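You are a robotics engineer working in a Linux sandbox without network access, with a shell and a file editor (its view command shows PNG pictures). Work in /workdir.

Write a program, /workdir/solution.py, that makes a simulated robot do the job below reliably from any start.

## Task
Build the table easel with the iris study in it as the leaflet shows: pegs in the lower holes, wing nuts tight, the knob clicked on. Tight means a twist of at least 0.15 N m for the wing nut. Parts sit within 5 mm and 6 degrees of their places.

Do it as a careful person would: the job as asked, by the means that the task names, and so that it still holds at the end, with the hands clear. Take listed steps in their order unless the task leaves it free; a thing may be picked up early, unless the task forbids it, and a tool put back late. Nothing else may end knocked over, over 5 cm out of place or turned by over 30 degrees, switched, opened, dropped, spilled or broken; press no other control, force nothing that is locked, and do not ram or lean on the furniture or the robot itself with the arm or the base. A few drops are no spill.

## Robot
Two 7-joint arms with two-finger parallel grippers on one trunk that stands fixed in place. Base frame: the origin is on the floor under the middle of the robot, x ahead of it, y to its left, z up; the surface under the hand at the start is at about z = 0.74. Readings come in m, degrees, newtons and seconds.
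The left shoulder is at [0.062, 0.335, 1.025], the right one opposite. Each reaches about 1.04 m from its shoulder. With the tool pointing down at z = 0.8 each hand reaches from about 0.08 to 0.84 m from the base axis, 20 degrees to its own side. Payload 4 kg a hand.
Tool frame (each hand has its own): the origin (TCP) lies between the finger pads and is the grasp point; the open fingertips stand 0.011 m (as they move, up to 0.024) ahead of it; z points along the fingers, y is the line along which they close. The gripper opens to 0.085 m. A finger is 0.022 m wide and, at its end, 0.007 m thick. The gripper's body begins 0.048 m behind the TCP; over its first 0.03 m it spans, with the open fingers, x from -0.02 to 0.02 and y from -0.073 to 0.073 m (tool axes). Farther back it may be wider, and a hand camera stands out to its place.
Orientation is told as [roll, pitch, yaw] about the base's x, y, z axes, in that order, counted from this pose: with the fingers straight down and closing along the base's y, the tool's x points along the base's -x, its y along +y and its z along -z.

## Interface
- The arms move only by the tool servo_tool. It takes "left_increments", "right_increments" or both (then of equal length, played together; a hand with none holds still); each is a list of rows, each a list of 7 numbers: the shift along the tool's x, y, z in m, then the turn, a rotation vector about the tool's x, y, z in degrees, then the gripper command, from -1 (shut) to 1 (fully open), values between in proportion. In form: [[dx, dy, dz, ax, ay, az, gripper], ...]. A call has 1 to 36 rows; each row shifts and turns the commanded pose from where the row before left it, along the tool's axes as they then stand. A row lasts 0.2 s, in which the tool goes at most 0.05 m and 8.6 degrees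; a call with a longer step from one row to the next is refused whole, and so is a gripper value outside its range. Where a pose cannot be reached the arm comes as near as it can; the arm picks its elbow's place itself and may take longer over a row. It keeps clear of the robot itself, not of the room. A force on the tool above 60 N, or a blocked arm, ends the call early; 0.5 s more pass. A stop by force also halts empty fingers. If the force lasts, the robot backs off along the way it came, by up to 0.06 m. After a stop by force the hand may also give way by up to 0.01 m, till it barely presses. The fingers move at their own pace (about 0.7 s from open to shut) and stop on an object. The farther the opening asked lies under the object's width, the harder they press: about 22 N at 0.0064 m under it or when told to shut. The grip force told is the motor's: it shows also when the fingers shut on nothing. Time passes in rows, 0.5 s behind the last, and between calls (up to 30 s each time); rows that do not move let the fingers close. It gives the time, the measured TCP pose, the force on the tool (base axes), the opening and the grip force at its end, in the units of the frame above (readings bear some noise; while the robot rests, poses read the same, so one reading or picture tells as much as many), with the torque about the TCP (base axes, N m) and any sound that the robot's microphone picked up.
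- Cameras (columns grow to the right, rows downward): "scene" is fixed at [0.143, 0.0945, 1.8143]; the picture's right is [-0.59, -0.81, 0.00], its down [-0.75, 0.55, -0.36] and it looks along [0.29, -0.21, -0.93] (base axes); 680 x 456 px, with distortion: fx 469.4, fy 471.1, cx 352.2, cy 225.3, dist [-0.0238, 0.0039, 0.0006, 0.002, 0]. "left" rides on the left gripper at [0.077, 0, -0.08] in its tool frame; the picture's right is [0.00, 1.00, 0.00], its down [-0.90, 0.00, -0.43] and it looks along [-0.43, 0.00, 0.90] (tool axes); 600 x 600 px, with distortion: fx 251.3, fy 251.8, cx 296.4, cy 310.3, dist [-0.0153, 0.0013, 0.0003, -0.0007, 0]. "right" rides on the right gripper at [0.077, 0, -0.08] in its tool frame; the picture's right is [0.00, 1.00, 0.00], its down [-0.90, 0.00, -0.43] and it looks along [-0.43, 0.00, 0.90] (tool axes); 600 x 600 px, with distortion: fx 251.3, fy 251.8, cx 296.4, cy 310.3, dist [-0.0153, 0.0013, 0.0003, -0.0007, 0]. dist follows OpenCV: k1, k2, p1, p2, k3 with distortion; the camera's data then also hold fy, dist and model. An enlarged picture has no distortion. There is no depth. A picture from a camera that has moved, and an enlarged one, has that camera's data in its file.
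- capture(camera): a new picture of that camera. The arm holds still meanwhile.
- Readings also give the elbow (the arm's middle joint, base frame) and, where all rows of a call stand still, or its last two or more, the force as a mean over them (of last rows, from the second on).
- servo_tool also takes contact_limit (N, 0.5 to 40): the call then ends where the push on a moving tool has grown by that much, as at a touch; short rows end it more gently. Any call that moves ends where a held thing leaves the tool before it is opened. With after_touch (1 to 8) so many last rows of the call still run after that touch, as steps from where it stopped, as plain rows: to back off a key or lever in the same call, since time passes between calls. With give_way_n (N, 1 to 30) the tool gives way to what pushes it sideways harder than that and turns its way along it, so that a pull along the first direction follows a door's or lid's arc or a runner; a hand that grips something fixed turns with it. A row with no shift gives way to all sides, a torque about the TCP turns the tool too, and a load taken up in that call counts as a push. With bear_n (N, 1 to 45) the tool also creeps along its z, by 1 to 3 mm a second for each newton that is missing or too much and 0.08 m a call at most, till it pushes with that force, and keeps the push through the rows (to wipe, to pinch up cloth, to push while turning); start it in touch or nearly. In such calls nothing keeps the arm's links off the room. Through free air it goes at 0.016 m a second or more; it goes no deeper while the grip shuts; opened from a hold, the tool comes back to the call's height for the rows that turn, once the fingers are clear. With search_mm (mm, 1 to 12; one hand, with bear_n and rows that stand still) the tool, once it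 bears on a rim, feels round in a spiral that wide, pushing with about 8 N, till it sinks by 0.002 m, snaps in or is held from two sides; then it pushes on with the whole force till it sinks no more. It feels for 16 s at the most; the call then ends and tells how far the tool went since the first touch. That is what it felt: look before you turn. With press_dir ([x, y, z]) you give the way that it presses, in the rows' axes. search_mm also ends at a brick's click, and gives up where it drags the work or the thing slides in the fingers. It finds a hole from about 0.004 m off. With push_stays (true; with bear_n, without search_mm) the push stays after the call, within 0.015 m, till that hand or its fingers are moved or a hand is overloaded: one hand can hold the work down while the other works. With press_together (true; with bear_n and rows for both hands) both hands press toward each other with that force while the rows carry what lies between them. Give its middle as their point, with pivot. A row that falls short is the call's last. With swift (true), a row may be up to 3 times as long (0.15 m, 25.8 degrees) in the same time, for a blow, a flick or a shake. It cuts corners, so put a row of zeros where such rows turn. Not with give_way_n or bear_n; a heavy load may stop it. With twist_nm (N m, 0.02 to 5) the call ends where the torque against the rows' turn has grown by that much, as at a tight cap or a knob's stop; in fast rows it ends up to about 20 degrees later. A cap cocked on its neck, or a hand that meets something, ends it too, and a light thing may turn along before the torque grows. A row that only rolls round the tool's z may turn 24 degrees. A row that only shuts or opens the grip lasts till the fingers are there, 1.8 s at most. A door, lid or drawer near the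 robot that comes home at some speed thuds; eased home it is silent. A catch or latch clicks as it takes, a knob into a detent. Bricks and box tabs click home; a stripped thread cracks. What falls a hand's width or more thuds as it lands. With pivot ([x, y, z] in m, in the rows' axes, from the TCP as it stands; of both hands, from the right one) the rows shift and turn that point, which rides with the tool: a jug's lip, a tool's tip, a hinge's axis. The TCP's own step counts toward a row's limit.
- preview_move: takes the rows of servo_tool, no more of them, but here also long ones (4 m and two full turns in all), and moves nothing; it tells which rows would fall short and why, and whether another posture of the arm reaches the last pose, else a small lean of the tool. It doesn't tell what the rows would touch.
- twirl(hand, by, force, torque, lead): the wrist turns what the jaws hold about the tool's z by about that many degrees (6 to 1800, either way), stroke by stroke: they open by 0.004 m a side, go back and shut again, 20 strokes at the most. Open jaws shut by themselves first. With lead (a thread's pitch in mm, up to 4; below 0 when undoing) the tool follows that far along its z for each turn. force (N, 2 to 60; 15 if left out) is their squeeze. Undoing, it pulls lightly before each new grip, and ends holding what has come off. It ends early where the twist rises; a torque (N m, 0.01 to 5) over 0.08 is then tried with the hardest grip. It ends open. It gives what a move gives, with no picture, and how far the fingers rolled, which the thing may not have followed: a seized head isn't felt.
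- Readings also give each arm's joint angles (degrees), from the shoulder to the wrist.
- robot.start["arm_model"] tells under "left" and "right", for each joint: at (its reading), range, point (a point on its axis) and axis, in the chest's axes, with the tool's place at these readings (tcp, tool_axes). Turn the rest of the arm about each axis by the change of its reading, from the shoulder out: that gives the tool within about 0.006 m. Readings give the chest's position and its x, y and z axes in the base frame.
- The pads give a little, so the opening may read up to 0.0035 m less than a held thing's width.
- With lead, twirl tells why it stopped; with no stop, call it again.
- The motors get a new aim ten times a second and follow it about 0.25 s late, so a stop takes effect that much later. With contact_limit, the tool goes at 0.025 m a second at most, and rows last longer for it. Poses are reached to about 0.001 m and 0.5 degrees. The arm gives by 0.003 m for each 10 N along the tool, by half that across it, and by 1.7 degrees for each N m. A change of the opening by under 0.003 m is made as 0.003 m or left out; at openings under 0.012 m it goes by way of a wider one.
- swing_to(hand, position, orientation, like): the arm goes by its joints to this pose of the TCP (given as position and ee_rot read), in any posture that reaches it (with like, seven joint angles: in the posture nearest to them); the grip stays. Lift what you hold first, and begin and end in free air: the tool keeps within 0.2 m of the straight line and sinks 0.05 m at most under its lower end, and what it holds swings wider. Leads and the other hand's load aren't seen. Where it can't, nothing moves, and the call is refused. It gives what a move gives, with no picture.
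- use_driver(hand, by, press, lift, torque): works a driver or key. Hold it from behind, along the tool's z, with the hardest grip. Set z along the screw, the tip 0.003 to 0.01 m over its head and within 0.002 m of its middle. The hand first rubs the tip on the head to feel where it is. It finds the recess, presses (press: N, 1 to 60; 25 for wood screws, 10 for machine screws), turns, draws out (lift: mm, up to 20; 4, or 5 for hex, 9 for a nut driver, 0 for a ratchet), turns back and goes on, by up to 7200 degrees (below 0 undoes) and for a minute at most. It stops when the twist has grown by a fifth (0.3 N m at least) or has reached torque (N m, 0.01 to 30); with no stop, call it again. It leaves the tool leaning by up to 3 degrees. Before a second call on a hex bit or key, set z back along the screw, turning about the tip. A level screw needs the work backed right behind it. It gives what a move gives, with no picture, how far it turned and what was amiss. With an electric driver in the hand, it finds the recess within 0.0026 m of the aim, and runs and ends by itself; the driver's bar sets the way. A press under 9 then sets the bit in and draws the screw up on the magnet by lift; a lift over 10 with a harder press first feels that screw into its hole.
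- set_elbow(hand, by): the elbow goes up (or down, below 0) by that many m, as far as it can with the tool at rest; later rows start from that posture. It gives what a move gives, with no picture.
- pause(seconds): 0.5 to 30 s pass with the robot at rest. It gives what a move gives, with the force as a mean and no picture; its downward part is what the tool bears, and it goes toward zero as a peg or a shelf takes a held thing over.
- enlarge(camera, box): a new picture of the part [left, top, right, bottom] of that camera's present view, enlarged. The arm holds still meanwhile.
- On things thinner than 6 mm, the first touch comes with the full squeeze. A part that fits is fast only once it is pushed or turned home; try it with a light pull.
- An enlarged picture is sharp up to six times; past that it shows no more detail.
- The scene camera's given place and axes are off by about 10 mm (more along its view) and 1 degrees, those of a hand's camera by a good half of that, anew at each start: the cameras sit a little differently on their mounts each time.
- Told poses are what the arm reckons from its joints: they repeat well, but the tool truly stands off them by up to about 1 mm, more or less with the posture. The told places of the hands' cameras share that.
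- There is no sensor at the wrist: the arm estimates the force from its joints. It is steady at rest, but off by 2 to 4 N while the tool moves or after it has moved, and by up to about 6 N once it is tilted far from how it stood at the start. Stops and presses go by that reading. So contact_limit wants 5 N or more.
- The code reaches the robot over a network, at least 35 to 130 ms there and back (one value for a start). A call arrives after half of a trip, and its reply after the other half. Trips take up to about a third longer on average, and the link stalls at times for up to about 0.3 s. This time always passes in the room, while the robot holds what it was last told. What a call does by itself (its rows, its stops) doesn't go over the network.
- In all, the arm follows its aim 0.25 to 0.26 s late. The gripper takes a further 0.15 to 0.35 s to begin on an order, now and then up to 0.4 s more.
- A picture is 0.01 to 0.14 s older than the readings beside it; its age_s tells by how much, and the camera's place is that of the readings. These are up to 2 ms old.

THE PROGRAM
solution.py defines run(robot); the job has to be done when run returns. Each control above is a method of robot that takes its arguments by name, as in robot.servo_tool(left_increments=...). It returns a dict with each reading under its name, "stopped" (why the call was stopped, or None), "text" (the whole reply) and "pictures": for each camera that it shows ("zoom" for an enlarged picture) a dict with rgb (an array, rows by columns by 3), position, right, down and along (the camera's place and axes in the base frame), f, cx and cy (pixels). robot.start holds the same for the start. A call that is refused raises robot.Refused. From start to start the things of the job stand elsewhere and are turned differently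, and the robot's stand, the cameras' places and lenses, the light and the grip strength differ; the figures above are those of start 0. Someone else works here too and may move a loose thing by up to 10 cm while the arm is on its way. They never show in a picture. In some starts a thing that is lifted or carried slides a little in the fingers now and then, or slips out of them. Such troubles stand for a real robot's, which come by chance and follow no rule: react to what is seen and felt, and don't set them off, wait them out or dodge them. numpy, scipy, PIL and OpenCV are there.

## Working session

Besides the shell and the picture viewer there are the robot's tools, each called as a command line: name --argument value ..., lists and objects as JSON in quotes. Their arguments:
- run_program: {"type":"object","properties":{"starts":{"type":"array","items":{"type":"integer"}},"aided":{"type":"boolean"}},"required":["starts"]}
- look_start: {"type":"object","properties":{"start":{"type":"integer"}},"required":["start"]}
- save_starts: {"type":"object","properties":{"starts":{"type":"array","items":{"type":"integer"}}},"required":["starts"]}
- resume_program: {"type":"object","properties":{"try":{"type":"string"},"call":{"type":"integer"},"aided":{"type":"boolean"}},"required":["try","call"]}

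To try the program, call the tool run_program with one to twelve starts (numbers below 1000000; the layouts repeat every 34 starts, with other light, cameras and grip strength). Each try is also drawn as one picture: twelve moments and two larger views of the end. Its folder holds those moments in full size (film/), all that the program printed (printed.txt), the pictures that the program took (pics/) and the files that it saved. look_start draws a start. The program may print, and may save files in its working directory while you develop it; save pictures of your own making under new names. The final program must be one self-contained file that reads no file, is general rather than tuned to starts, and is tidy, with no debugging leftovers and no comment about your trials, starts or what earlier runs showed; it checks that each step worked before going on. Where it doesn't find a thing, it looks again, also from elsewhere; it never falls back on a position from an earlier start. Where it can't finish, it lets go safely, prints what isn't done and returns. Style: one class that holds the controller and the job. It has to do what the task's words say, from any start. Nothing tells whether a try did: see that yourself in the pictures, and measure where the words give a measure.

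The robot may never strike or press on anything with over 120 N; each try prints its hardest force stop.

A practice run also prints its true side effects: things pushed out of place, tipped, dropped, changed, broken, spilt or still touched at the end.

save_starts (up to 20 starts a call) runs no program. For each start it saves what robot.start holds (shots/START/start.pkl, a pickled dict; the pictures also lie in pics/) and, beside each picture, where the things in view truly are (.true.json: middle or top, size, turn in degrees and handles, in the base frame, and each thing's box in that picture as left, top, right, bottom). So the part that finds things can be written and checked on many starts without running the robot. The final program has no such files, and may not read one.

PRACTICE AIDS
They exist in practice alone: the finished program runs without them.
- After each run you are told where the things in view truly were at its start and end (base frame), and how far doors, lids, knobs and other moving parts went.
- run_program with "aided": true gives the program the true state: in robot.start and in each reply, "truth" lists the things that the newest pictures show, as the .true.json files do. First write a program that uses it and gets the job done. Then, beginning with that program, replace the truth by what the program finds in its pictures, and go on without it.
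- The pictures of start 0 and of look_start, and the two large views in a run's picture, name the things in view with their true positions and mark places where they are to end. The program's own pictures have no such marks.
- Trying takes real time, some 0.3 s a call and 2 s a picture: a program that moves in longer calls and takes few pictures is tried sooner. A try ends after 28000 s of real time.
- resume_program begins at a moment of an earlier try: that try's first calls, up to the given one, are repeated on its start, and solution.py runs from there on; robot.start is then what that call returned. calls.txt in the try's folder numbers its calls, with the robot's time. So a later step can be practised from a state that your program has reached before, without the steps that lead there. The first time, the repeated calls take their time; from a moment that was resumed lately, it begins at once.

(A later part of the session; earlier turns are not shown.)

```bash
cd /workdir; cat src/a_geom.py src/d_parts.py
```

```text
"""Builds the table easel with the iris study in it, step by step as the leaflet shows.

Every part is known by its shape. The shapes are fitted to the pictures to tell where the
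parts lie, how they sit in the fingers and where they have to go. Poses are 4 x 4 matrices,
lengths are in metres (in the drawings of the parts in millimetres), angles in degrees.
"""
import itertools
import re
from types import SimpleNamespace as Record

import cv2
import numpy as np
from scipy import ndimage
from scipy.spatial.transform import Rotation

MM = 0.001
UP = np.array([0.0, 0.0, 1.0])


# ---------------------------------------------------------------- poses

def unit(v):
    v = np.asarray(v, float)
    return v / np.maximum(np.linalg.norm(v, axis=-1, keepdims=True), 1e-12)


def frame(rotation=None, position=(0, 0, 0)):
    pose = np.eye(4)
    if rotation is not None:
        pose[:3, :3] = rotation
    pose[:3, 3] = position
    return pose


def shift(x=0.0, y=0.0, z=0.0):
    return frame(None, (x, y, z))


def turn(axis, angle):
    axis = np.eye(3)['xyz'.index(axis)] if isinstance(axis, str) else unit(axis)
    return frame(cv2.Rodrigues(axis * np.radians(angle))[0])


def nudge(six):
    """The pose of a small shift and a rotation vector (radians)."""
    return frame(cv2.Rodrigues(np.asarray(six[3:], float))[0], six[:3])


def inverse(pose):
    return frame(pose[:3, :3].T, -pose[:3, :3].T @ pose[:3, 3])


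def rigid(pose):
    """The pose, rid of rounding errors."""
    return frame(Rotation.from_matrix(pose[:3, :3]).as_matrix(), pose[:3, 3])


def apply(pose, points):
    return np.asarray(points, float) @ pose[:3, :3].T + pose[:3, 3]


def rotation_vector(rotation):
    return Rotation.from_matrix(rotation).as_rotvec()


def apart(a, b):
    """Distance and angle between two poses."""
    return (float(np.linalg.norm(a[:3, 3] - b[:3, 3])),
            float(np.degrees(np.linalg.norm(rotation_vector(a[:3, :3].T @ b[:3, :3])))))


def between(a, b, share):
    spin = rotation_vector(a[:3, :3].T @ b[:3, :3]) * share
    return frame(a[:3, :3] @ cv2.Rodrigues(spin)[0], a[:3, 3] + share * (b[:3, 3] - a[:3, 3]))


def moved(pose, offset):
    return frame(pose[:3, :3], pose[:3, 3] + offset)


def about(point, motion):
    """The motion, carried out about a point."""
    return shift(*point) @ motion @ shift(*(-np.asarray(point)))


def heading(v):
    return float(np.degrees(np.arctan2(v[1], v[0])))


FINGERS_DOWN = np.diag([-1.0, 1.0, -1.0])


def pose_from_reading(position, angles):
    return frame(Rotation.from_euler('xyz', angles, degrees=True).as_matrix() @ FINGERS_DOWN, position)


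def angles_of(pose):
    m = pose[:3, :3] @ FINGERS_DOWN
    pitch = np.arctan2(-m[2, 0], np.hypot(m[0, 0], m[1, 0]))
    if np.hypot(m[0, 0], m[1, 0]) < 1e-6:
        return np.degrees([0.0, pitch, np.arctan2(-m[0, 1], m[1, 1])]).tolist()
    return np.degrees([np.arctan2(m[2, 1], m[2, 2]), pitch, np.arctan2(m[1, 0], m[0, 0])]).tolist()


# ---------------------------------------------------------------- shapes

def block(x, y, z):
    """A box by its extents in mm; a single number is a width about the middle."""
    return np.array([(-e / 2, e / 2) if np.isscalar(e) else e for e in (x, y, z)], float) * MM


def carve(blocks, cuts):
    """The solid boxes and the edges (start, end, two face normals, convex) of blocks less cuts."""
    grid = [np.unique(np.round([b[a] for b in (*blocks, *cuts)], 9)) for a in range(3)]
    middles = np.stack(np.meshgrid(*[(g[1:] + g[:-1]) / 2 for g in grid], indexing='ij'), -1)
    filled = np.zeros(middles.shape[:3], bool)
    for group, value in ((blocks, True), (cuts, False)):
        for b in group:
            filled[((middles > b[:, 0]) & (middles < b[:, 1])).all(-1)] = value
    edges = []
    for a in range(3):
        b, c = (a + 1) % 3, (a + 2) % 3
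        cells = np.pad(filled.transpose(a, b, c), ((0, 0), (1, 1), (1, 1)))
        for j, k in itertools.product(range(len(grid[b])), range(len(grid[c]))):
            at = 0
            for quad, run in itertools.groupby(tuple(q.ravel()) for q in cells[:, j:j + 2, k:k + 2]):
                length = len(list(run))
                if sum(quad) % 2:
                    convex = sum(quad) == 1
                    odd = np.array(divmod(quad.index(convex), 2)) * 2 - 1
                    ends = np.zeros((2, 3))
                    ends[:, a], ends[:, b], ends[:, c] = grid[a][[at, at + length]], grid[b][j], grid[c][k]
                    sign = -1 if convex else 1
                    edges.append((*ends, sign * odd[0] * np.eye(3)[b], sign * odd[1] * np.eye(3)[c], convex))
                at += length
    solids, left = [], filled.copy()
    while left.any():
        low = np.argwhere(left)[0]
        high = low + 1
        for a, grow in itertools.product((2, 1, 0), (1, -1)):
            while True:
                trial = np.array([low, high])
                trial[int(grow > 0), a] += grow
                if trial.min() < 0 or trial[1, a] > filled.shape[a] or not filled[tuple(map(slice, *trial))].all():
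                    break
                low, high = trial
        left[tuple(map(slice, low, high))] = False
        solids.append([(grid[a][low[a]], grid[a][high[a]]) for a in range(3)])
    return [np.array(s) for s in solids], edges


def ring(centre, axis, radius, cap, hole=False, convex=True, sides=32):
    """The edges of a circle (mm) about an axis; cap tells which way its flat face looks."""
    e = np.roll(np.eye(3), -axis, 0)
    angles = np.arange(2 * sides + 1) * np.pi / sides
    out = np.cos(angles)[:, None] * e[1] + np.sin(angles)[:, None] * e[2]
    points = (np.array(centre) + out * radius / np.cos(np.pi / sides)) * MM
    return [(points[i], points[i + 2], cap * e[0], out[i + 1] * (-1 if hole else 1), convex)
            for i in range(0, 2 * sides, 2)]


def plate(outline, thickness):
    """The edges of a counter-clockwise outline in the x-z plane (mm) that is so thick along y."""
    edges = []
    for (x0, z0), (x1, z1) in zip(outline, outline[1:]):
        out = unit([z1 - z0, 0, x0 - x1])
        for side in (-1, 1):
            y = side * thickness / 2
            edges.append((np.array([x0, y, z0]) * MM, np.array([x1, y, z1]) * MM, np.array([0, side, 0]), out, True))
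    return edges


def shape(blocks=(), cuts=(), rods=(), lines=(), extra=(), fillet=0.0, contours=()):
    """A shape of carved blocks, upright rods (x, y, from z, to z, radius), more edges and more boxes.

    contours are edges so round that they only show as a part of the outline.
    """
    solids, edges = carve(blocks, cuts) if blocks else ([], [])
    radii = [fillet * MM * e[4] for e in edges] + [0.0] * (len(lines) + len(contours))
    edges = [*edges, *lines, *contours]
    rods = np.array(rods, float).reshape(-1, 5) * MM
    around = [np.array([(x - r, x + r), (y - r, y + r), (z0, z1)]) for x, y, z0, z1, r in rods]
    inside = [b.mean(1, keepdims=True) + (b - b.mean(1, keepdims=True)) * [[0.72], [0.72], [1]] for b in around]
    hull = np.array([*blocks, *around, *extra])
    start, end, first, second, convex = (np.array([e[i] for e in edges]) for i in range(5))
    bounds = np.stack([hull[:, :, 0].min(0), hull[:, :, 1].max(0)], 1)
    return Record(start=start, end=end, first=first.astype(float), second=second.astype(float), convex=convex,
                  radius=np.array(radii), rods=rods, solids=np.array(solids + inside), hull=hull,
                  body=np.array([*solids, *around, *extra]),
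                  sharp=np.arange(len(edges)) < len(edges) - len(contours), bounds=bounds, middle=bounds.mean(1))


def corners(box):
    return np.array(list(itertools.product(*box)))


# ---------------------------------------------------------------- the parts

def pair(make):
    """What make gives for the left and for the right side, in one list."""
    return [thing for side in (-1, 1) for thing in make(side)]


def bores(radius, height):
    return pair(lambda s: ring((70 * s, 0, 0), 2, radius, -1, True) + ring((70 * s, 0, height), 2, radius, 1, True))


def slot(floor=-1):
    return block(25, 11, (floor, 60))


def kind(form, tone, rests, grips, turns=1, heavy=False):
    """A kind of part.

    rests names the axes that may point up as it lies loose, the usual one first. grips lists the
    closing axis and the block between the pads, with 'round' where they touch it along a line only.
    Turned about its z by a turns-th of a circle, it is the same.
    """
    ups = {'z': np.eye(4), '-z': turn('x', 180), 'y': turn('x', 90), '-y': turn('x', -90),
           'x': turn('y', -90), '-x': turn('y', 90)}
    lying = []
    for name in rests.split():
        outline = apply(ups[name], corners(form.bounds))
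        lying.append(shift(*-outline.mean(0)[:2], -outline[:, 2].min()) @ ups[name])
    return Record(form=form, tone=tone, rests=lying, layings=[(rest, np.eye(4)) for rest in lying], grips=grips,
                  heavy=heavy, grasps=None,
                  small=np.ptp(form.bounds, axis=1).max() < 0.04,
                  alike=np.array([turn('z', 360 * i / turns) for i in range(turns)]))


WING = [(6.5, 1.65), (11.9, 4.1), (16.8, 12.9), (15.9, 17.8), (11.3, 17.8), (6.2, 10.1)]
KINDS = {
    'sole': kind(shape([block(210, 50, (0, 28))],
                       [slot(8)] + pair(lambda s: [block((70 * s - 15.5, 70 * s + 15.5), 60, (12, 40))])),
                 'dark', 'z -z y', [('y', block(100, 50, (0, 28))), ('z', block(100, 50, (0, 28)))], 2, heavy=True),
    'foot': kind(shape([block(30, (-85, 75), (0, 20)), block(30, 72, (0, 52))],
                       [block(40, 51, (-1, 12)), block(19, 19, (-1, 60))], [(0, -66, 20, 32.5, 4)],
                       ring((0, -66, 33.5), 2, 3.3, 1) + ring((0, -66, 20), 2, 4, 1, convex=False), fillet=0.6),
                 'light', 'z x -x -z', [('x', block(30, 72, (12, 52))), ('y', block(30, 72, (20, 52)))]),
    'upright': kind(shape([block(18, 18, (0, 178))], [], [(0, 0, 178, 201, 3)],
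                          pair(lambda s: ring((0, 9 * s, 58), 1, 4.4, s, True) + ring((0, 9 * s, 86), 1, 4.4, s, True))
                          + ring((0, 0, 201), 2, 2, 1), fillet=0.3),
                    'light', '-y x', [('x', block(18, 18, (0, 178))), ('y', block(18, 18, (0, 178)))], 2),
    'peg': kind(shape(rods=[(0, 0, 0, 19, 7), (0, 0, -16, 0, 4)], extra=[block(4, 4, (-17, 20))],
                      lines=ring((0, 0, 0), 2, 7, -1) + ring((0, 0, 20), 2, 6, 1) + ring((0, 0, -17), 2, 3, -1)),
                'dark', 'y -z', [('x', block(14, 14, (0, 19)), 'round')], 12),
    'trough': kind(shape([block(176, 34, (0, 16))], [block(116, 24, (5, 30))], lines=bores(4.6, 16), fillet=0.3),
                   'light', 'z -z y', [('y', block(176, 34, (0, 16))), ('z', block(176, 34, (0, 16)))], 2),
    'ledge': kind(shape([block(190, (-40, 18), (0, 16))], [slot(), block(108, (-28, -14.4), (5, 30))]
                        + pair(lambda s: [block((70 * s - 9.5, 70 * s + 9.5), 19, 60)]), fillet=0.3),
                  'light', 'z -z y -y', [('y', block(190, (-40, 18), (0, 16))), ('z', block(190, (-40, 18), (0, 16)))]),
    'rail': kind(shape([block(176, 28.5, (0, 12))], [slot()], lines=bores(3.87, 12), fillet=0.3),
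                 'light', 'z y', [('y', block(176, 28.5, (0, 12))), ('z', block(176, 28.5, (0, 12)))], 2),
    'nut': kind(shape(rods=[(0, 0, 0, 9.15, 6.5)],
                      extra=pair(lambda s: [block(sorted((6.5 * s, 12.8 * s)), 2.5, (3, 12)),
                                            block(sorted((10.2 * s, 16.9 * s)), 2.5, (9, 17.8))]),
                      lines=ring((0, 0, 0), 2, 6.5, -1) + ring((0, 0, 9.15), 2, 6.5, 1)
                      + pair(lambda s: plate([(s * x, z) for x, z in WING][::s], 2.5))),
                'brass', 'y z', [], 2),
    'mast': kind(shape([block(24, 10, (0, 248))], [], [(0, 0, 248, 257, 3)], ring((0, 0, 257), 2, 2.5, 1), fillet=0.7),
                 'light', 'x y', [('y', block(24, 10, (0, 248))), ('x', block(24, 10, (0, 248)))], 2),
    'study': kind(shape([block(100, 12, (0, 147))], fillet=0.3),
                  'paper', 'z -y y x -x', [('y', block(100, 12, (121, 147)))]),
    'clamp': kind(shape([block(52, (-35, 12), (0, 18))], [block(25.5, 11.5, 60), block(60, (-28.6, -13.5), (-1, 5))],
                        fillet=0.7),
                  'light', 'z -z y -y x -x', [('x', block(52, (-35, 12), (0, 18))), ('y', block(52, (-35, 12), (0, 18))),
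                                              ('z', block(52, (-35, 12), (0, 18)))]),
    'knob': kind(shape(rods=[(0, 0, 0, 13, 11)], extra=[block(8, 8, (0, 16))],
                       lines=ring((0, 0, 0), 2, 11, -1), contours=ring((0, 0, 13), 2, 11, 1)),
                 'dark', 'z -z y', [('x', block(22, 22, (0, 13)), 'round')], 12),
}
for _name, _sort in KINDS.items():
    _sort.name = _name
FINGER_ROOM = 0.007
WEAK = 3.5

# Let go on its side, a wing nut rolls onto a wing. So it is stood on its base; from a lean it rights itself.
NUT_ROLL = 18
KINDS['nut'].rests += [KINDS['nut'].rests[0] @ turn('z', side * NUT_ROLL) for side in (-1, 1)]
KINDS['nut'].layings = [(KINDS['nut'].rests[1], about((0, -0.0065 * side, 0), turn('x', 32 * side)))
                        for side in (0, 1, -1)] + KINDS['nut'].layings[:1]


def block_pinches(sort):
    """Yields the pinches of a part's grips: the pose of the fingertips' middle, the width and the cost."""
    for name, box, *touch in sort.grips:
        closing = 'xyz'.index(name)
        short, long = sorted({0, 1, 2} - {closing}, key=lambda a: box[a, 1] - box[a, 0])
        if touch:
            short, long = 1 - closing, 2
        size = box[:, 1] - box[:, 0]
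        spots = np.tile(box.mean(1), (int(size[long] / 0.002) + 1, 1 if touch else int(size[short] / 0.002) + 1, 1))
        spots[..., long] += np.linspace(-0.48, 0.48, spots.shape[0])[:, None] * size[long]
        spots[..., short] += 0 if touch else np.linspace(-0.45, 0.45, spots.shape[1]) * size[short]
        spots = spots.reshape(-1, 3)
        full = min(len(spots), 11 if touch else 110)
        pace, brim = np.clip(size[long] / 8, 0.0015, 0.012), 0.003 if touch else 1e-9
        for angle in np.radians(np.arange(0, 360, 15)):
            z = np.cos(angle) * np.eye(3)[long] + np.sin(angle) * np.eye(3)[short]
            rotation = np.stack([np.cross(np.eye(3)[closing], z), np.eye(3)[closing], z], 1)
            depths = [np.sign(z[short]) * (size[short] / 2 - spare - 0.011 * abs(z[long]))
                      for spare in (0.0022, 0.006, 0.013, 0.022)] if abs(z[short]) > 0.01 else [0.0]
            for depth, along in itertools.product(depths, np.arange(-size[long] / 2 - 0.006, size[long] / 2 + 0.01, pace)):
                tip = box.mean(1) + depth * np.eye(3)[short] + along * np.eye(3)[long]
                seen = (spots - tip) @ rotation
                held = np.clip(np.min([0.011 - np.abs(seen[:, 0]), -seen[:, 2], seen[:, 2] + 0.034], 0) / brim, 0, 1)
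                if held.sum() >= (3.5 if touch else 0.45 * min(full, 60)):
                    lever = np.linalg.norm(np.delete(held @ spots / held.sum() - sort.form.middle, closing))
                    yield (frame(rotation, tip), size[closing],
                           2 * (1 - min(held.sum() / full, 1)) + (lever / (0.012 if sort.heavy else 0.09)) ** 2)


def corner_pinches(mouth, gap):
    """Yields the leaning pinches that dip a corner of the pads into a gap, with its mouth's y along the closing."""
    for lean in np.radians([30, 45, 60, -30, -45, -60]):
        depth = min((gap - 0.0032) * abs(np.sin(2 * lean)) / 2, 0.0058)
        yield (mouth @ shift(-depth / np.tan(2 * lean), 0, -depth) @ turn('y', -np.degrees(lean))
               @ shift(0.011 * np.sign(lean)) @ frame(FINGERS_DOWN))


def wall_pinches(x, y, z, gap, width):
    """Yields the pinches, lengthwise, from a gap in a part's top; they serve where a plain one is out of reach."""
    for side in (-1, 1):
        for pinch in corner_pinches(shift(side * x * MM, y * MM, z * MM) @ turn('z', 90), gap * MM):
            yield pinch, width * MM, WEAK


def nut_pinches():
    """Yields the pinches of a wing nut: its boss from above or by its faces, and its wing tips."""
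    yield frame(FINGERS_DOWN, (0, 0, 0.0027)), 0.013, 0.0
    for side in (0, 180):
        tips = turn('z', side) @ frame([[0, 1, 0], [0, 0, -1], [-1, 0, 0]], (0, 0, 0.0135))
        for roll in (0, NUT_ROLL, -NUT_ROLL):
            yield turn('z', roll) @ tips @ shift(0, 0, 0.0056), 0.034 - 0.001 * bool(roll), 1.0 * bool(roll)
        for lean, way in itertools.product((15, 30, 45, 60), (1, -1)):
            margin = 0.0056 / (np.cos(np.radians(lean)) + np.sin(np.radians(lean)))
            yield tips @ turn('y', way * lean) @ shift(way * (0.011 - margin), 0, margin), 0.034, 0.6
        for pinch in corner_pinches(turn('z', side) @ shift(0, 0.00125, 0.0046) @ turn('x', -90), 0.0118):
            yield pinch, 0.0092, WEAK


def grasps_of(sort):
    """All the ways to pinch a kind of part: tool poses in its frame, widths, the hand's boxes and costs."""
    if sort.grasps is not None:
        return sort.grasps
    special = {'nut': nut_pinches(), 'ledge': wall_pinches(74.5, -21.2, 16, 13.6, 41), 'sole': wall_pinches(33.5, 0, 28, 11, 42)}
    pinches = [*block_pinches(sort), *special.get(sort.name, ())]
    found = [(pinch @ shift(0, 0, -fingertip(width)) @ turn('z', flip), width, cost)
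             for pinch, width, cost in pinches for flip in (0, 180)]
    tools, widths, costs = map(np.array, zip(*found))
    boxes = np.array([hand_boxes(w, FINGER_ROOM) for w in np.unique(widths)])[np.unique(widths, return_inverse=True)[1]]
    fine = (costs < 4) & (clearance(placed(boxes, tools), placed(sort.form.body, np.eye(4))[0], 0.001) > -0.0003)
    fine = np.nonzero(fine)[0][np.argsort(costs[fine], kind='stable')]
    copies = sort.alike[:max(len(sort.alike) // 2, 1)]
    index = np.repeat(fine, len(copies))
    sort.grasps = Record(tool=(copies @ tools[fine, None]).reshape(-1, 4, 4), width=widths[index],
                         boxes=boxes[index], cost=costs[index])
    return sort.grasps


def step(name, seat, mates, leads, sights=(), stands=np.eye(4)):
    """A step of the leaflet, in the sole's frame and in mm.

    mates are the earlier steps whose parts take this one, each with the point where it enters. leads
    are the offsets that the part passes, counted back from its seat; sights its points that have to be seen.
    """
    return Record(name=name, seat=shift(*np.array(seat) * MM) @ stands, leads=np.array(leads) * MM,
                  mates=[(number, np.array(point) * MM) for number, point in mates], sights=np.array(sights) * MM)


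SIDES = ((0, -70), (1, 70))
LEAFLET = (
    [step('sole', (0, 0, 0), [], [(0, 0, 70)])]
    + [step('foot', (x, 0, 0), [(0, (x, 0, 28))], [(0, 0, 22), (0, 0, 50)]) for _, x in SIDES]
    + [step('upright', (x, 0, 12), [(1 + i, (x, 0, 52))], [(0, 0, 46), (0, 0, 66)], [(0, 0, 0), (0, 0, -20)])
       for i, x in SIDES]
    + [step('peg', (x, -9, 70), [(3 + i, (x, -9, 70))], [(0, -23, 0), (0, -45, 0)], [(0, 0, -25)], turn('x', 90))
       for i, x in SIDES]
    + [step('trough', (0, -66, 20), [(1 + i, (x, -66, 33)) for i, x in SIDES], [(0, 0, 19), (0, -15, 45)]),
       step('ledge', (0, 0, 77), [(3 + i, (x, 0, 190)) for i, x in SIDES], [(0, 0, 142), (0, 0, 162)]),
       step('rail', (0, 0, 190), [(3 + i, (x, 0, 213)) for i, x in SIDES], [(0, 0, 29), (0, 0, 49)])]
    + [step('nut', (x, 0, 207.8), [(3 + i, (x, 0, 213))], [(0, 0, 12), (0, 0, 35)]) for i, x in SIDES]
    + [step('mast', (0, 0, 8), [(9, (0, 0, 202))], [(0, 0, 200), (0, 0, 220)], [(0, 0, 0), (0, 0, -20)]),
       step('study', (0, -21.2, 82), [(8, (0, -21.2, 93))], [(0, 0, 17), (0, -40, 35)]),
       step('clamp', (0, 0, 224), [(12, (0, 0, 256))], [(0, 0, 47), (0, 0, 67)]),
       step('knob', (0, 0, 256), [(12, (0, 0, 265))], [(0, 0, 15), (0, 0, 35)])])
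STUDY = 13

# How far a part may be off its seat: along x, y and z in mm, and about them in degrees.
PLAY = {'sole': (1.5, 1.5, 0.8, 0.15, 0.15, 0.6), 'foot': (0.35, 0.35, 0.05, 0, 0, 0.5),
        'upright': (0.5, 0.5, 0.1, 0.4, 0.4, 1.5), 'peg': (1, 1, 1, 0, 0, 0), 'trough': (0.7, 0.7, 0.2, 0, 0, 0.4),
        'ledge': (1, 1, 0.5, 0.7, 0.4, 0.5), 'rail': (1.5, 1.5, 0.2, 0.3, 0.2, 0.6), 'nut': (1, 1, 0.5, 0, 0, 5),
        'mast': (0.5, 0.5, 0.1, 0.3, 0.3, 2), 'study': (3, 0.6, 0.5, 1, 0.3, 0.6), 'clamp': (1.5, 1.5, 1, 2, 1, 1.5),
        'knob': (1.5, 1.5, 1, 0, 0, 0)}
```

```bash
cd /workdir; cat src/b_arm.py src/m_class.py src/n_move.py
```

```text
# ---------------------------------------------------------------- the arms

def spins(axis, angles):
    """Rotation matrices about y or z, for an array of angles in radians."""
    c, s, zero, one = np.cos(angles), np.sin(angles), np.zeros_like(angles), np.ones_like(angles)
    rows = (c, zero, s, zero, one, zero, -s, zero, c) if axis == 'y' else (c, -s, zero, s, c, zero, zero, zero, one)
    return np.stack(rows, -1).reshape(np.shape(angles) + (3, 3))


def make_arm(model, chest):
    """The arm's measures when it stands straight up, its joints turning about z and y by turns."""
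    back, points, axes = np.eye(4), [], []
    for at, point, axis in zip(model['at'], model['point'], model['axis']):
        points.append(apply(back, point))
        axes.append(back[:3, :3] @ axis)
        back = about(points[-1], turn(axes[-1], -at)) @ back
    tool = back @ frame(np.array(model['tool_axes']).T, model['tcp'])
    tool[:3, :3] = np.round(tool[:3, :3])
    return Record(shoulder=chest + (points[0][0], points[0][1], points[1][2]), range=np.array(model['range'], float),
                  signs=np.sign([a[2 - i % 2] for i, a in enumerate(axes)]), tool=tool[:3, :3],
                  offsets=(points[2][1] - points[0][1], points[4][1] - points[2][1]),
                  lengths=(points[3][2] - points[1][2], points[5][2] - points[3][2], tool[2, 3] - points[5][2]))


def forward(arm, joints):
    """Tool poses, elbows and wrists for an array of joint angles."""
    q = np.radians(np.asarray(joints, float) * arm.signs)
    upper = spins('z', q[..., 0]) @ spins('y', q[..., 1])
    rolled = upper @ spins('z', q[..., 2])
    fore = rolled @ spins('y', q[..., 3])
    hand = fore @ spins('z', q[..., 4]) @ spins('y', q[..., 5]) @ spins('z', q[..., 6])
    elbow = arm.shoulder + upper @ (0, arm.offsets[0], arm.lengths[0])
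    wrist = elbow + rolled[..., 1] * arm.offsets[1] + fore[..., 2] * arm.lengths[1]
    pose = np.zeros(q.shape[:-1] + (4, 4))
    pose[..., :3, :3], pose[..., :3, 3], pose[..., 3, 3] = hand @ arm.tool, wrist + hand[..., 2] * arm.lengths[2], 1
    return pose, elbow, wrist


ARM_ROLLS = np.arange(-120.0, 121.0, 20.0)


def postures(arm, poses, rolls=ARM_ROLLS):
    """Joint angles [pose, posture, joint] for each roll of the upper arm and both ways of the wrist; NaN if none."""
    (a, b), (upper, fore, hand) = arm.offsets, arm.lengths
    to = (poses[:, :3, 3] - poses[:, :3, 2] * hand - arm.shoulder)[:, None]
    q3 = np.radians(rolls * arm.signs[2])[None] + np.zeros((len(poses), 1))
    c3, s3 = np.cos(q3), np.sin(q3)
    with np.errstate(invalid='ignore'):
        rest = (to ** 2).sum(2) - a * a - b * b - upper ** 2 - fore ** 2 - 2 * a * b * c3
        q4 = np.arctan2(a * s3, upper) + arm.signs[3] * np.arccos(rest / (2 * fore * np.hypot(upper, a * s3)))
        x, y = fore * np.sin(q4) * c3 - b * s3, a + fore * np.sin(q4) * s3 + b * c3
        z = upper + fore * np.cos(q4)
        q2 = np.arccos(to[..., 2] / np.hypot(x, z)) - np.arctan2(x, z)
    q1 = np.arctan2(to[..., 1], to[..., 0]) - np.arctan2(y, np.cos(q2) * x + np.sin(q2) * z)
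    base = spins('z', q1) @ spins('y', q2) @ spins('z', q3) @ spins('y', q4)
    m = base.swapaxes(-1, -2) @ (poses[:, None, :3, :3] @ arm.tool.T)
    q5, q7 = np.arctan2(m[..., 1, 2], m[..., 0, 2]), np.arctan2(m[..., 2, 1], -m[..., 2, 0])
    q6 = np.arccos(np.clip(m[..., 2, 2], -1, 1))
    q = np.concatenate([np.stack([q1, q2, q3, q4, q5, q6, q7], -1),
                        np.stack([q1, q2, q3, q4, q5 + np.pi, -q6, q7 + np.pi], -1)], 1)
    return (np.degrees(q) * arm.signs + 180) % 360 - 180


def strain(arm, joints):
    """What a posture costs: little with the elbow up and the joints far from their ends, infinite beyond them."""
    q = np.nan_to_num(joints)
    room = np.minimum(q - arm.range[:, 0], arm.range[:, 1] - q)
    swing, lift = (np.radians(q[..., i] * arm.signs[i]) for i in (0, 1))
    inward = -arm.lengths[0] * np.sin(lift) * np.sin(swing) * np.sign(arm.shoulder[1])
    cost = ((np.maximum(25 - room, 0) / 20) ** 2).sum(-1) + (np.maximum(35 - q[..., 3], 0) / 20) ** 2
    cost += (np.maximum(25 - np.abs(q[..., 5]), 0) / 15) ** 2 + (np.maximum(15 - np.abs(q[..., 1]), 0) / 15) ** 2
    cost += (q[..., 2] / 110) ** 2 + 0.3 * (q[..., 5] < 0) + (np.maximum(inward - 0.22, 0) / 0.1) ** 2
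    cost += (np.maximum(0.08 - arm.lengths[0] * np.cos(lift), 0) / 0.1) ** 2
    usable = np.isfinite(joints).all(-1) & (room > 4).all(-1) & (q[..., 3] > 12) & (np.abs(q[..., 0]) < 130)
    return np.where(usable, cost, np.inf)


def track(arm, joints, poses):
    """The joint angles along the poses when the joints move as little as they can; None where they can't follow."""
    path = []
    for pose in poses:
        for _ in range(8):
            tools = forward(arm, joints + np.vstack([np.zeros(7), 0.01 * np.eye(7)]))[0]
            tools = np.concatenate([tools, pose[None]])
            spin = tools[1:, :3, :3] @ tools[0, :3, :3].T
            change = np.hstack([tools[1:, :3, 3] - tools[0, :3, 3],
                                0.15 * (spin[:, [2, 0, 1], [1, 2, 0]] - spin[:, [1, 2, 0], [2, 0, 1]])])
            if np.linalg.norm(change[7]) < 0.001:
                break
            slope = change[:7].T / 0.01
            joints = joints + slope.T @ np.linalg.solve(slope @ slope.T + 2e-8 * np.eye(6), change[7])
        else:
            return None
        if (joints < arm.range[:, 0] + 2).any() or (joints > arm.range[:, 1] - 2).any():
            return None
        path.append(joints)


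def straight(start, end, pace=0.04, spin=7.5):
    """Poses on the straight way from one pose to another, so many metres and degrees apart at the most."""
    distance, angle = apart(start, end)
    count = int(max(np.ceil(distance / pace - 1e-6), np.ceil(angle / spin - 1e-6), 1))
    return [between(start, end, (i + 1) / count) for i in range(count)]


def by_joints(arm, start, end):
    """Joint angles on the straight way between two postures, so close that the tool takes one row for each."""
    tools = forward(arm, np.linspace(start, end, 41))[0]
    cosines = (np.einsum('nij,nij->n', tools[1:, :3, :3], tools[:-1, :3, :3]) - 1) / 2
    rows = np.maximum(np.linalg.norm(np.diff(tools[:, :3, 3], axis=0), axis=1) / 0.045,
                      np.degrees(np.arccos(np.clip(cosines, -1, 1))) / 8)
    rows = np.cumsum(np.append(0, np.maximum(rows, np.abs(end - start).max() / 40 / 12) + 1e-6))
    shares = np.interp(np.linspace(0, rows[-1], int(rows[-1]) + 2)[1:], rows, np.linspace(0, 1, 41))
    return start + shares[:, None] * (end - start)


# ---------------------------------------------------------------- keeping clear

def fingertip(opening):
    """How far the fingertips stand ahead of the TCP."""
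    return 0.0243 - 0.057 + np.sqrt(0.057 ** 2 - (opening / 2 - 0.005) ** 2)


def hand_boxes(opening, wider=0.0):
    """The hand in its tool frame: the pads, the fingers' backs, knuckles and links, the body, camera and wrist.

    The fingers' boxes also hold them when they are opened so much wider.
    """
    inner, outer = opening / 2 / MM, (opening + wider) / 2 / MM
    tip, root = fingertip(opening) / MM, fingertip(opening + wider) / MM - 38
    finger = [(22, (inner, outer + 7), (root, tip)), (17, (inner + 7, outer + 14), (root, tip - 6)),
              (40, (inner + 1, outer + 34), (root - 20, tip - 38)),
              (40, (min(inner + 1, 20), 71 + outer / 7), (-93, -39))]
    return np.array([block(x, sorted((side * y[0], side * y[1])), z) for x, y, z in finger for side in (-1, 1)]
                    + [block(46, 88, (-104, -45)), block(82, 82, (-255, -98)), block((-59, -30), 40, (-126, -80)),
                       block((60, 105), 40, (-122, -76)), block((35, 70), 18, (-132, -98)),
                       block((30, 83), 96, (-177, -133)), block(110, 110, (-365, -255))])


def placed(boxes, poses):
    """Boxes at each of the poses as [pose, box, 5, 3]: three axes, the middle and the half sizes."""
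    poses = np.reshape(poses, (-1, 4, 4))
    out = np.empty((len(poses), boxes.shape[-3], 5, 3))
    out[:, :, :3] = poses[:, None, :3, :3].swapaxes(-1, -2)
    out[:, :, 3] = boxes.mean(-1) @ poses[:, :3, :3].swapaxes(-1, -2) + poses[:, None, :3, 3]
    out[:, :, 4] = (boxes[..., 1] - boxes[..., 0]) / 2
    return out


def hull_at(sort, pose):
    return placed(sort.form.hull, pose)[0]


def grown(boxes, by):
    boxes = boxes.copy()
    boxes[..., 4, :] += by
    return boxes


def as_blockers(boxes, slack):
    """Placed boxes as things that block a view: each with its extents, its pose and how much smaller it counts."""
    return [(np.stack([-box[4], box[4]], 1)[None], frame(box[:3].T, box[3]), slack) for box in boxes]


def link_boxes(arm, joints):
    """Boxes round the upper arm and the forearm, for each posture."""
    _, elbow, wrist = forward(arm, np.reshape(joints, (-1, 7)))
    ends = [np.broadcast_to(arm.shoulder, elbow.shape), elbow, wrist]
    out = np.empty((len(elbow), 2, 5, 3))
    for i, radius in enumerate((0.06, 0.052)):
        along = unit(ends[i + 1] - ends[i])
        side = unit(np.cross(along, (0.01, 0.02, 1.0)))
        out[:, i, 0], out[:, i, 1], out[:, i, 2] = side, np.cross(along, side), along
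        out[:, i, 3], out[:, i, 4] = (ends[i] + ends[i + 1]) / 2 + 0.02 * along, radius
        out[:, i, 4, 2] = np.linalg.norm(ends[i + 1] - ends[i], axis=1) / 2 + 0.03
    return out


def clearance(movers, fixed, far=0.05):
    """For each set of moving boxes, a lower bound of its distance to the fixed boxes; below 0 where they overlap."""
    least = np.full(len(movers), far)
    if not len(fixed) or not len(movers):
        return least
    radius = np.linalg.norm(movers[..., 4, :], axis=-1)
    local = (movers[..., 3, :].reshape(-1, 3) @ fixed[:, :3].reshape(-1, 3).T).reshape(radius.shape + (-1, 3))
    outside = np.maximum(np.abs(local - np.einsum('nij,nj->ni', fixed[:, :3], fixed[:, 3])) - fixed[:, 4], 0)
    k, m, n = np.nonzero((outside ** 2).sum(-1) < (radius[..., None] + far) ** 2)
    a, b = movers[k, m], fixed[n]
    axes = np.concatenate([a[:, :3], b[:, :3], np.cross(a[:, :3, None], b[:, None, :3]).reshape(-1, 9, 3)], 1)
    length = np.linalg.norm(axes, axis=2)
    gap = np.abs(axes @ (a[:, 3] - b[:, 3])[..., None])
    for box in (a, b):
        gap = gap - np.abs(axes @ box[:, :3].swapaxes(1, 2)) @ box[:, 4, :, None]
    np.minimum.at(least, k, np.where(length > 1e-3, gap[..., 0] / np.maximum(length, 1e-3), -1).max(1, initial=-1))
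    return least


def lowest(movers):
    """The height of the lowest corner of each set of boxes."""
    return (movers[..., 3, 2] - (np.abs(movers[..., :3, 2]) * movers[..., 4, :]).sum(-1)).min(-1)


# ---------------------------------------------------------------- the job

class Trouble(Exception):
    """A step went amiss and has to be thought out anew."""


def first_of(things):
    return next(filter(None, things), None)


WIDE_OPEN = 0.085
LIFT = 0.07
FLOOR_ROOM = 0.0007
TOUCH = 6.0
HANDY = np.array([0.47, -0.05])
CAMERA = frame(Rotation.from_matrix([[0, -0.902, -0.431], [1, 0, 0], [0, -0.431, 0.902]]).as_matrix(), (0.077, 0, -0.08))
EASEL_ROOM = np.array([block(214, 54, (0, 28)), block(180, (-88, 78), (0, 52))])
RACK = block(72, 52, (-6, 13))
RACK_FLOOR = 0.006
CHEST = block((-150, 155), 920, (780, 905))

# The pads turn a wing nut as paddles, one on each wing; their squeeze times 0.055 m is the twist.
PADDLE_OPENING = 0.017
CLEAR_OF_WINGS = 0.044
PADDLE_HEIGHT = 0.2045
TIGHT_SQUEEZE = 4.8
TIGHT_HEIGHT = 0.202
KNOB_TOP = 0.273


class EaselBuilder:
    """Drives the robot and builds the easel.

    parts lists the parts in the order of the leaflet; the first so many that are done stand in
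    the easel, whose frame is the site. A part that has to be looked for has no pose.
    """

    def __init__(self, robot):
        self.robot, self.reply = robot, robot.start
        chest = np.array(robot.start['chest position'])
        self.hands = [Record(name=name, arm=make_arm(robot.start['arm_model'][name], chest), opening=WIDE_OPEN,
                             load=None, hold=None, width=0.0, origin=None, escape=[], mount=np.eye(4), doubt=1.0,
                             pictures=0) for name in ('left', 'right')]
        for hand in self.hands:
            hand.aim = self.tool(hand)
            hand.lens = make_view(robot.start['pictures'][hand.name], hand.name)
            hand.camera = inverse(hand.aim) @ hand.lens.told
        self.scene = make_view(robot.start['pictures']['scene'], 'scene')
        self.scene_mount = np.eye(4)
        self.height = 0.74
        self.middle = on_plane(self.scene, self.scene.centre, self.height)
        self.fixtures = {'chest': placed(CHEST[None], np.eye(4))[0]}
        self.table = self.site = self.reserved = self.cover = None
        self.parts = [Record(name=step.name, sort=KINDS[step.name], pose=None, last=self.middle, shunned=[],
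                             hemmed=(None, False), room=np.zeros((0, 5, 3)), layings=0, shoves=0, fast=step.name not in ('nut', 'knob')) for step in LEAFLET]
        self.done, self.mirages = 0, []
        self.clicked = self.unsure = False
        self.random = np.random.default_rng(1)

    def built(self):
        return self.parts[:self.done]

    def loose(self):
        return [part for part in self.parts[self.done:] if part.pose is not None]

    def missing(self):
        return [part for part in self.parts if part.pose is None]

    def number(self, part):
        return next(i for i, each in enumerate(self.parts) if each is part)

    @staticmethod
    def centre(part):
        return apply(part.pose, part.sort.form.middle)

    def lose(self, part):
        if part.pose is not None:
            part.last, part.pose, part.layings = self.centre(part), None, 0

    def disbelieve(self, part):
        """Takes a part for lost; whatever looks like it in the same place counts for less from now on."""
        self.mirages.append((part.name, self.centre(part)))
        self.lose(part)

    # ------------------------------------------------------------ moving the arms

    def call(self, control, **arguments):
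        try:
            reply = getattr(self.robot, control)(**arguments)
        except self.robot.Refused as refusal:
            raise Trouble(f'{control} was refused: {refusal}')
        if 'left_position' in reply:
            self.reply = reply
        self.clicked |= bool(re.search('heard:.*(snap|click)', reply['text']))
        return reply

    def reading(self, hand, name):
        return np.array(self.reply[f'{hand.name}_{name}'], float)

    def tool(self, hand):
        return pose_from_reading(self.reading(hand, 'position'), self.reading(hand, 'ee_rot'))

    def joints(self, hand):
        return self.reading(hand, 'joint angles')

    def other(self, hand):
        return self.hands[hand is self.hands[0]]

    def follow(self, hand, poses, **options):
        """Leads the tool through the poses, a row for each; tells why it stopped early, if it did."""
        rows, way = [], [hand.aim]
        for pose in poses:
            for station in straight(way[-1], pose, 0.049, 8.5):
                change = inverse(way[-1]) @ station
                step, spin = change[:3, 3].round(4), np.degrees(rotation_vector(change[:3, :3])).round(2)
                rows.append([*step.tolist(), *spin.tolist(), 2 * hand.opening / WIDE_OPEN - 1])
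                way.append(way[-1] @ nudge([*step, *np.radians(spin)]))
        stopped = None
        for first in range(0, len(rows), 36):
            stopped = self.call('servo_tool', **{f'{hand.name}_increments': rows[first:first + 36]}, **options)['stopped']
            if stopped:
                break
        tool, hand.aim = self.tool(hand), way[-1]
        if stopped:
            fine = [between(a, b, share) for a, b in zip(way, way[1:]) for share in np.linspace(0, 1, 21)]
            hand.aim = min(fine, key=lambda pose: np.abs(pose - tool).sum())
        distance, angle = apart(hand.aim, tool)
        length = sum(np.linalg.norm(row[:3]) + np.linalg.norm(row[3:6]) * MM for row in rows)
        hand.doubt += 0.01 + (length / 0.15) ** 2 + bool(stopped)
        if (distance > 0.003 or angle > 2) and np.linalg.norm(self.reading(hand, 'force')) < 5:
            hand.aim, hand.doubt = tool, 1.0
        elif not options and not stopped and length > 0.0025 and distance < 0.003:
            hand.doubt /= 1 + hand.doubt
            hand.aim = between(hand.aim, tool, hand.doubt)
        self.feel_load(hand)
        return stopped

    def feel_load(self, hand):
        """Makes sure that the fingers still hold what they took."""
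        opening = self.reading(hand, 'opening')
        if hand.load is not None and opening < hand.width - 0.004:
            part = hand.load
            part.pose = self.tool(hand) @ hand.hold
            if opening > 0.001:
                opening = self.call('pause', seconds=1.0)[f'{hand.name}_opening']
            if opening > 0.001:
                hand.width = float(opening)
                raise Trouble(f'the {part.name} has tipped in the fingers')
            hand.load = None
            self.lose(part)
            raise Trouble(f'the {part.name} slipped out of the fingers')

    def go(self, hand, pose, pace=0.04, **options):
        return self.follow(hand, straight(hand.aim, pose, pace), **options)

    def push(self, hand, pose):
        """Moves gently toward a pose till something is firmly in the way; tells how far short the tool stays."""
        left = np.inf
        for _ in range(5):
            stopped = self.go(hand, pose, 0.005, contact_limit=TOUCH)
            before, left = left, apart(self.tool(hand), pose)[0]
            if not stopped or left < 0.0025 or before - left < 0.001:
                break
        return left

    def twist(self, hand, rows, **options):
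        """Rolls the tool about its z and works the jaws; each row is an angle and an opening. Tells how far it got."""
        increments = [[0, 0, 0, 0, 0, float(angle), 2 * opening / WIDE_OPEN - 1] for angle, opening in rows]
        stopped = self.call('servo_tool', **{f'{hand.name}_increments': increments}, **options)['stopped']
        angle = sum(angle for angle, _ in rows)
        if stopped:
            angle = (heading((inverse(hand.aim) @ self.tool(hand))[:3, 0]) + 90) % 360 - 90
        hand.aim, hand.opening = self.tool(hand) if stopped else hand.aim @ turn('z', angle), rows[-1][1]
        return angle, stopped

    def set_jaws(self, hand, opening):
        hand.opening = float(np.clip(opening, 0, WIDE_OPEN))
        self.follow(hand, [hand.aim])

    def swing(self, hand, pose, joints, splits=2):
        """Goes by the joints; a way that the robot finds too wide is split in halves."""
        try:
            self.call('swing_to', hand=hand.name, position=pose[:3, 3].tolist(), orientation=angles_of(pose),
                      like=joints.tolist())
        except Trouble:
            if not splits:
                raise
            middle = (self.joints(hand) + joints) / 2
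            self.swing(hand, forward(hand.arm, middle)[0], middle, splits - 1)
            self.swing(hand, pose, joints, splits - 1)
        hand.aim, hand.doubt = self.tool(hand), 3.0
        self.feel_load(hand)

    def arm_boxes(self, hand, joints=None):
        joints = self.joints(hand) if joints is None else joints
        return np.concatenate([placed(hand_boxes(hand.opening), forward(hand.arm, joints)[0])[0],
                               link_boxes(hand.arm, joints)[0]])

    def is_free(self, hand, stations, fixed, room=0.02):
        """Whether the arm and its load keep clear on the way from posture to posture."""
        path = np.concatenate([np.linspace(a, b, 2 * len(by_joints(hand.arm, a, b)) + 1)
                               for a, b in zip(stations, stations[1:])])
        tools = forward(hand.arm, path)[0]
        links = link_boxes(hand.arm, path)
        movers = placed(hand_boxes(hand.opening if hand.load is None else hand.width), tools)
        gap = clearance(links[:, 1:], fixed, 0.03)
        if hand.load is not None:
            load = placed(hand.load.sort.form.hull, tools @ hand.hold)
            gap = np.minimum(gap, [clearance(a[None], b, 0.03)[0] for a, b in zip(load, links)])
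            movers = np.concatenate([movers, load], 1)
        gap = np.min([gap, clearance(movers, fixed, 0.03), lowest(movers) - self.height], 0)
        gone = np.cumsum(np.append(0, np.abs(np.diff(movers[:, :, 3], axis=0)).max((1, 2))))
        ends = np.minimum(gap[[0, -1]], room / 2) - 0.002
        needed = np.minimum(room, np.minimum(ends[0] + 4 * room * gone, ends[1] + 4 * room * (gone[-1] - gone)))
        return bool((gap >= needed).all())

    def raised(self, hand, joints, by):
        """A posture near this one with the tool higher, and drawn in where the arm is too short."""
        start = forward(hand.arm, joints)[0]
        end = moved(start, by * UP)
        wrist = end[:3, 3] - end[:3, 2] * hand.arm.lengths[2] - hand.arm.shoulder
        spare = np.sqrt(max(0.71 ** 2 - wrist[2] ** 2, 0)) - np.hypot(*wrist[:2])
        path = track(hand.arm, joints, straight(start, moved(end, min(spare, 0) * unit(wrist * (1, 1, 0)))))
        return joints if path is None else path[-1]

    def detours(self, hand, start, end):
        """Postures to go by, the shortest ways first."""
        yield []
        rises = (0, 0.06, 0.13, 0.21, 0.3)
        before, after = ([self.raised(hand, joints, by) if by else joints for by in rises] for joints in (start, end))
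        for i, k in sorted(itertools.product(range(5), repeat=2), key=sum)[1:]:
            yield [before[i]] * (i > 0) + [after[k]] * (k > 0)
        for _ in range(120):
            a, b = before[self.random.integers(5)], after[self.random.integers(5)]
            middle = a + (b - a) * self.random.uniform(0, 1, 7) + self.random.normal(0, 20, 7)
            middle[1] -= self.random.uniform(0, 25)
            yield [a, np.clip(middle, hand.arm.range[:, 0] + 12, hand.arm.range[:, 1] - 12), b]

    def travel(self, hand, pose, joints):
        """Takes the tool through free air to a pose, in about this posture."""
        fixed = np.concatenate([self.obstacles(hand.load), self.arm_boxes(self.other(hand))])
        start = self.joints(hand)
        ways = (vias for room in (0.02, 0.008) for vias in self.detours(hand, start, joints)
                if self.is_free(hand, [start, *vias, joints], fixed, room))
        vias = next(ways, None)
        if vias is None:
            raise Trouble(f'the {hand.name} arm finds no free way')
        queue, now = [], start
        for number, (a, b) in enumerate(zip([start, *vias], [*vias, joints])):
            tools = list(forward(hand.arm, by_joints(hand.arm, a, b))[0])
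            tools[-1] = pose if number == len(vias) else tools[-1]
            path = track(hand.arm, now, tools)
            if path is not None and np.abs(path[-1] - b).max() < 35:
                queue, now = queue + tools + tools[-1:], path[-1]
            else:
                self.run_through(hand, queue)
                self.swing(hand, tools[-1], b)
                queue, now = [], self.joints(hand)
        self.run_through(hand, queue)
        if apart(self.tool(hand), pose)[0] > 0.004 or np.abs(self.joints(hand) - joints).max() > 50:
            self.swing(hand, pose, joints)

    def run_through(self, hand, poses):
        stopped = self.follow(hand, poses) if poses else None
        if stopped:
            raise Trouble(f'the {hand.name} arm was stopped: {stopped}')
```

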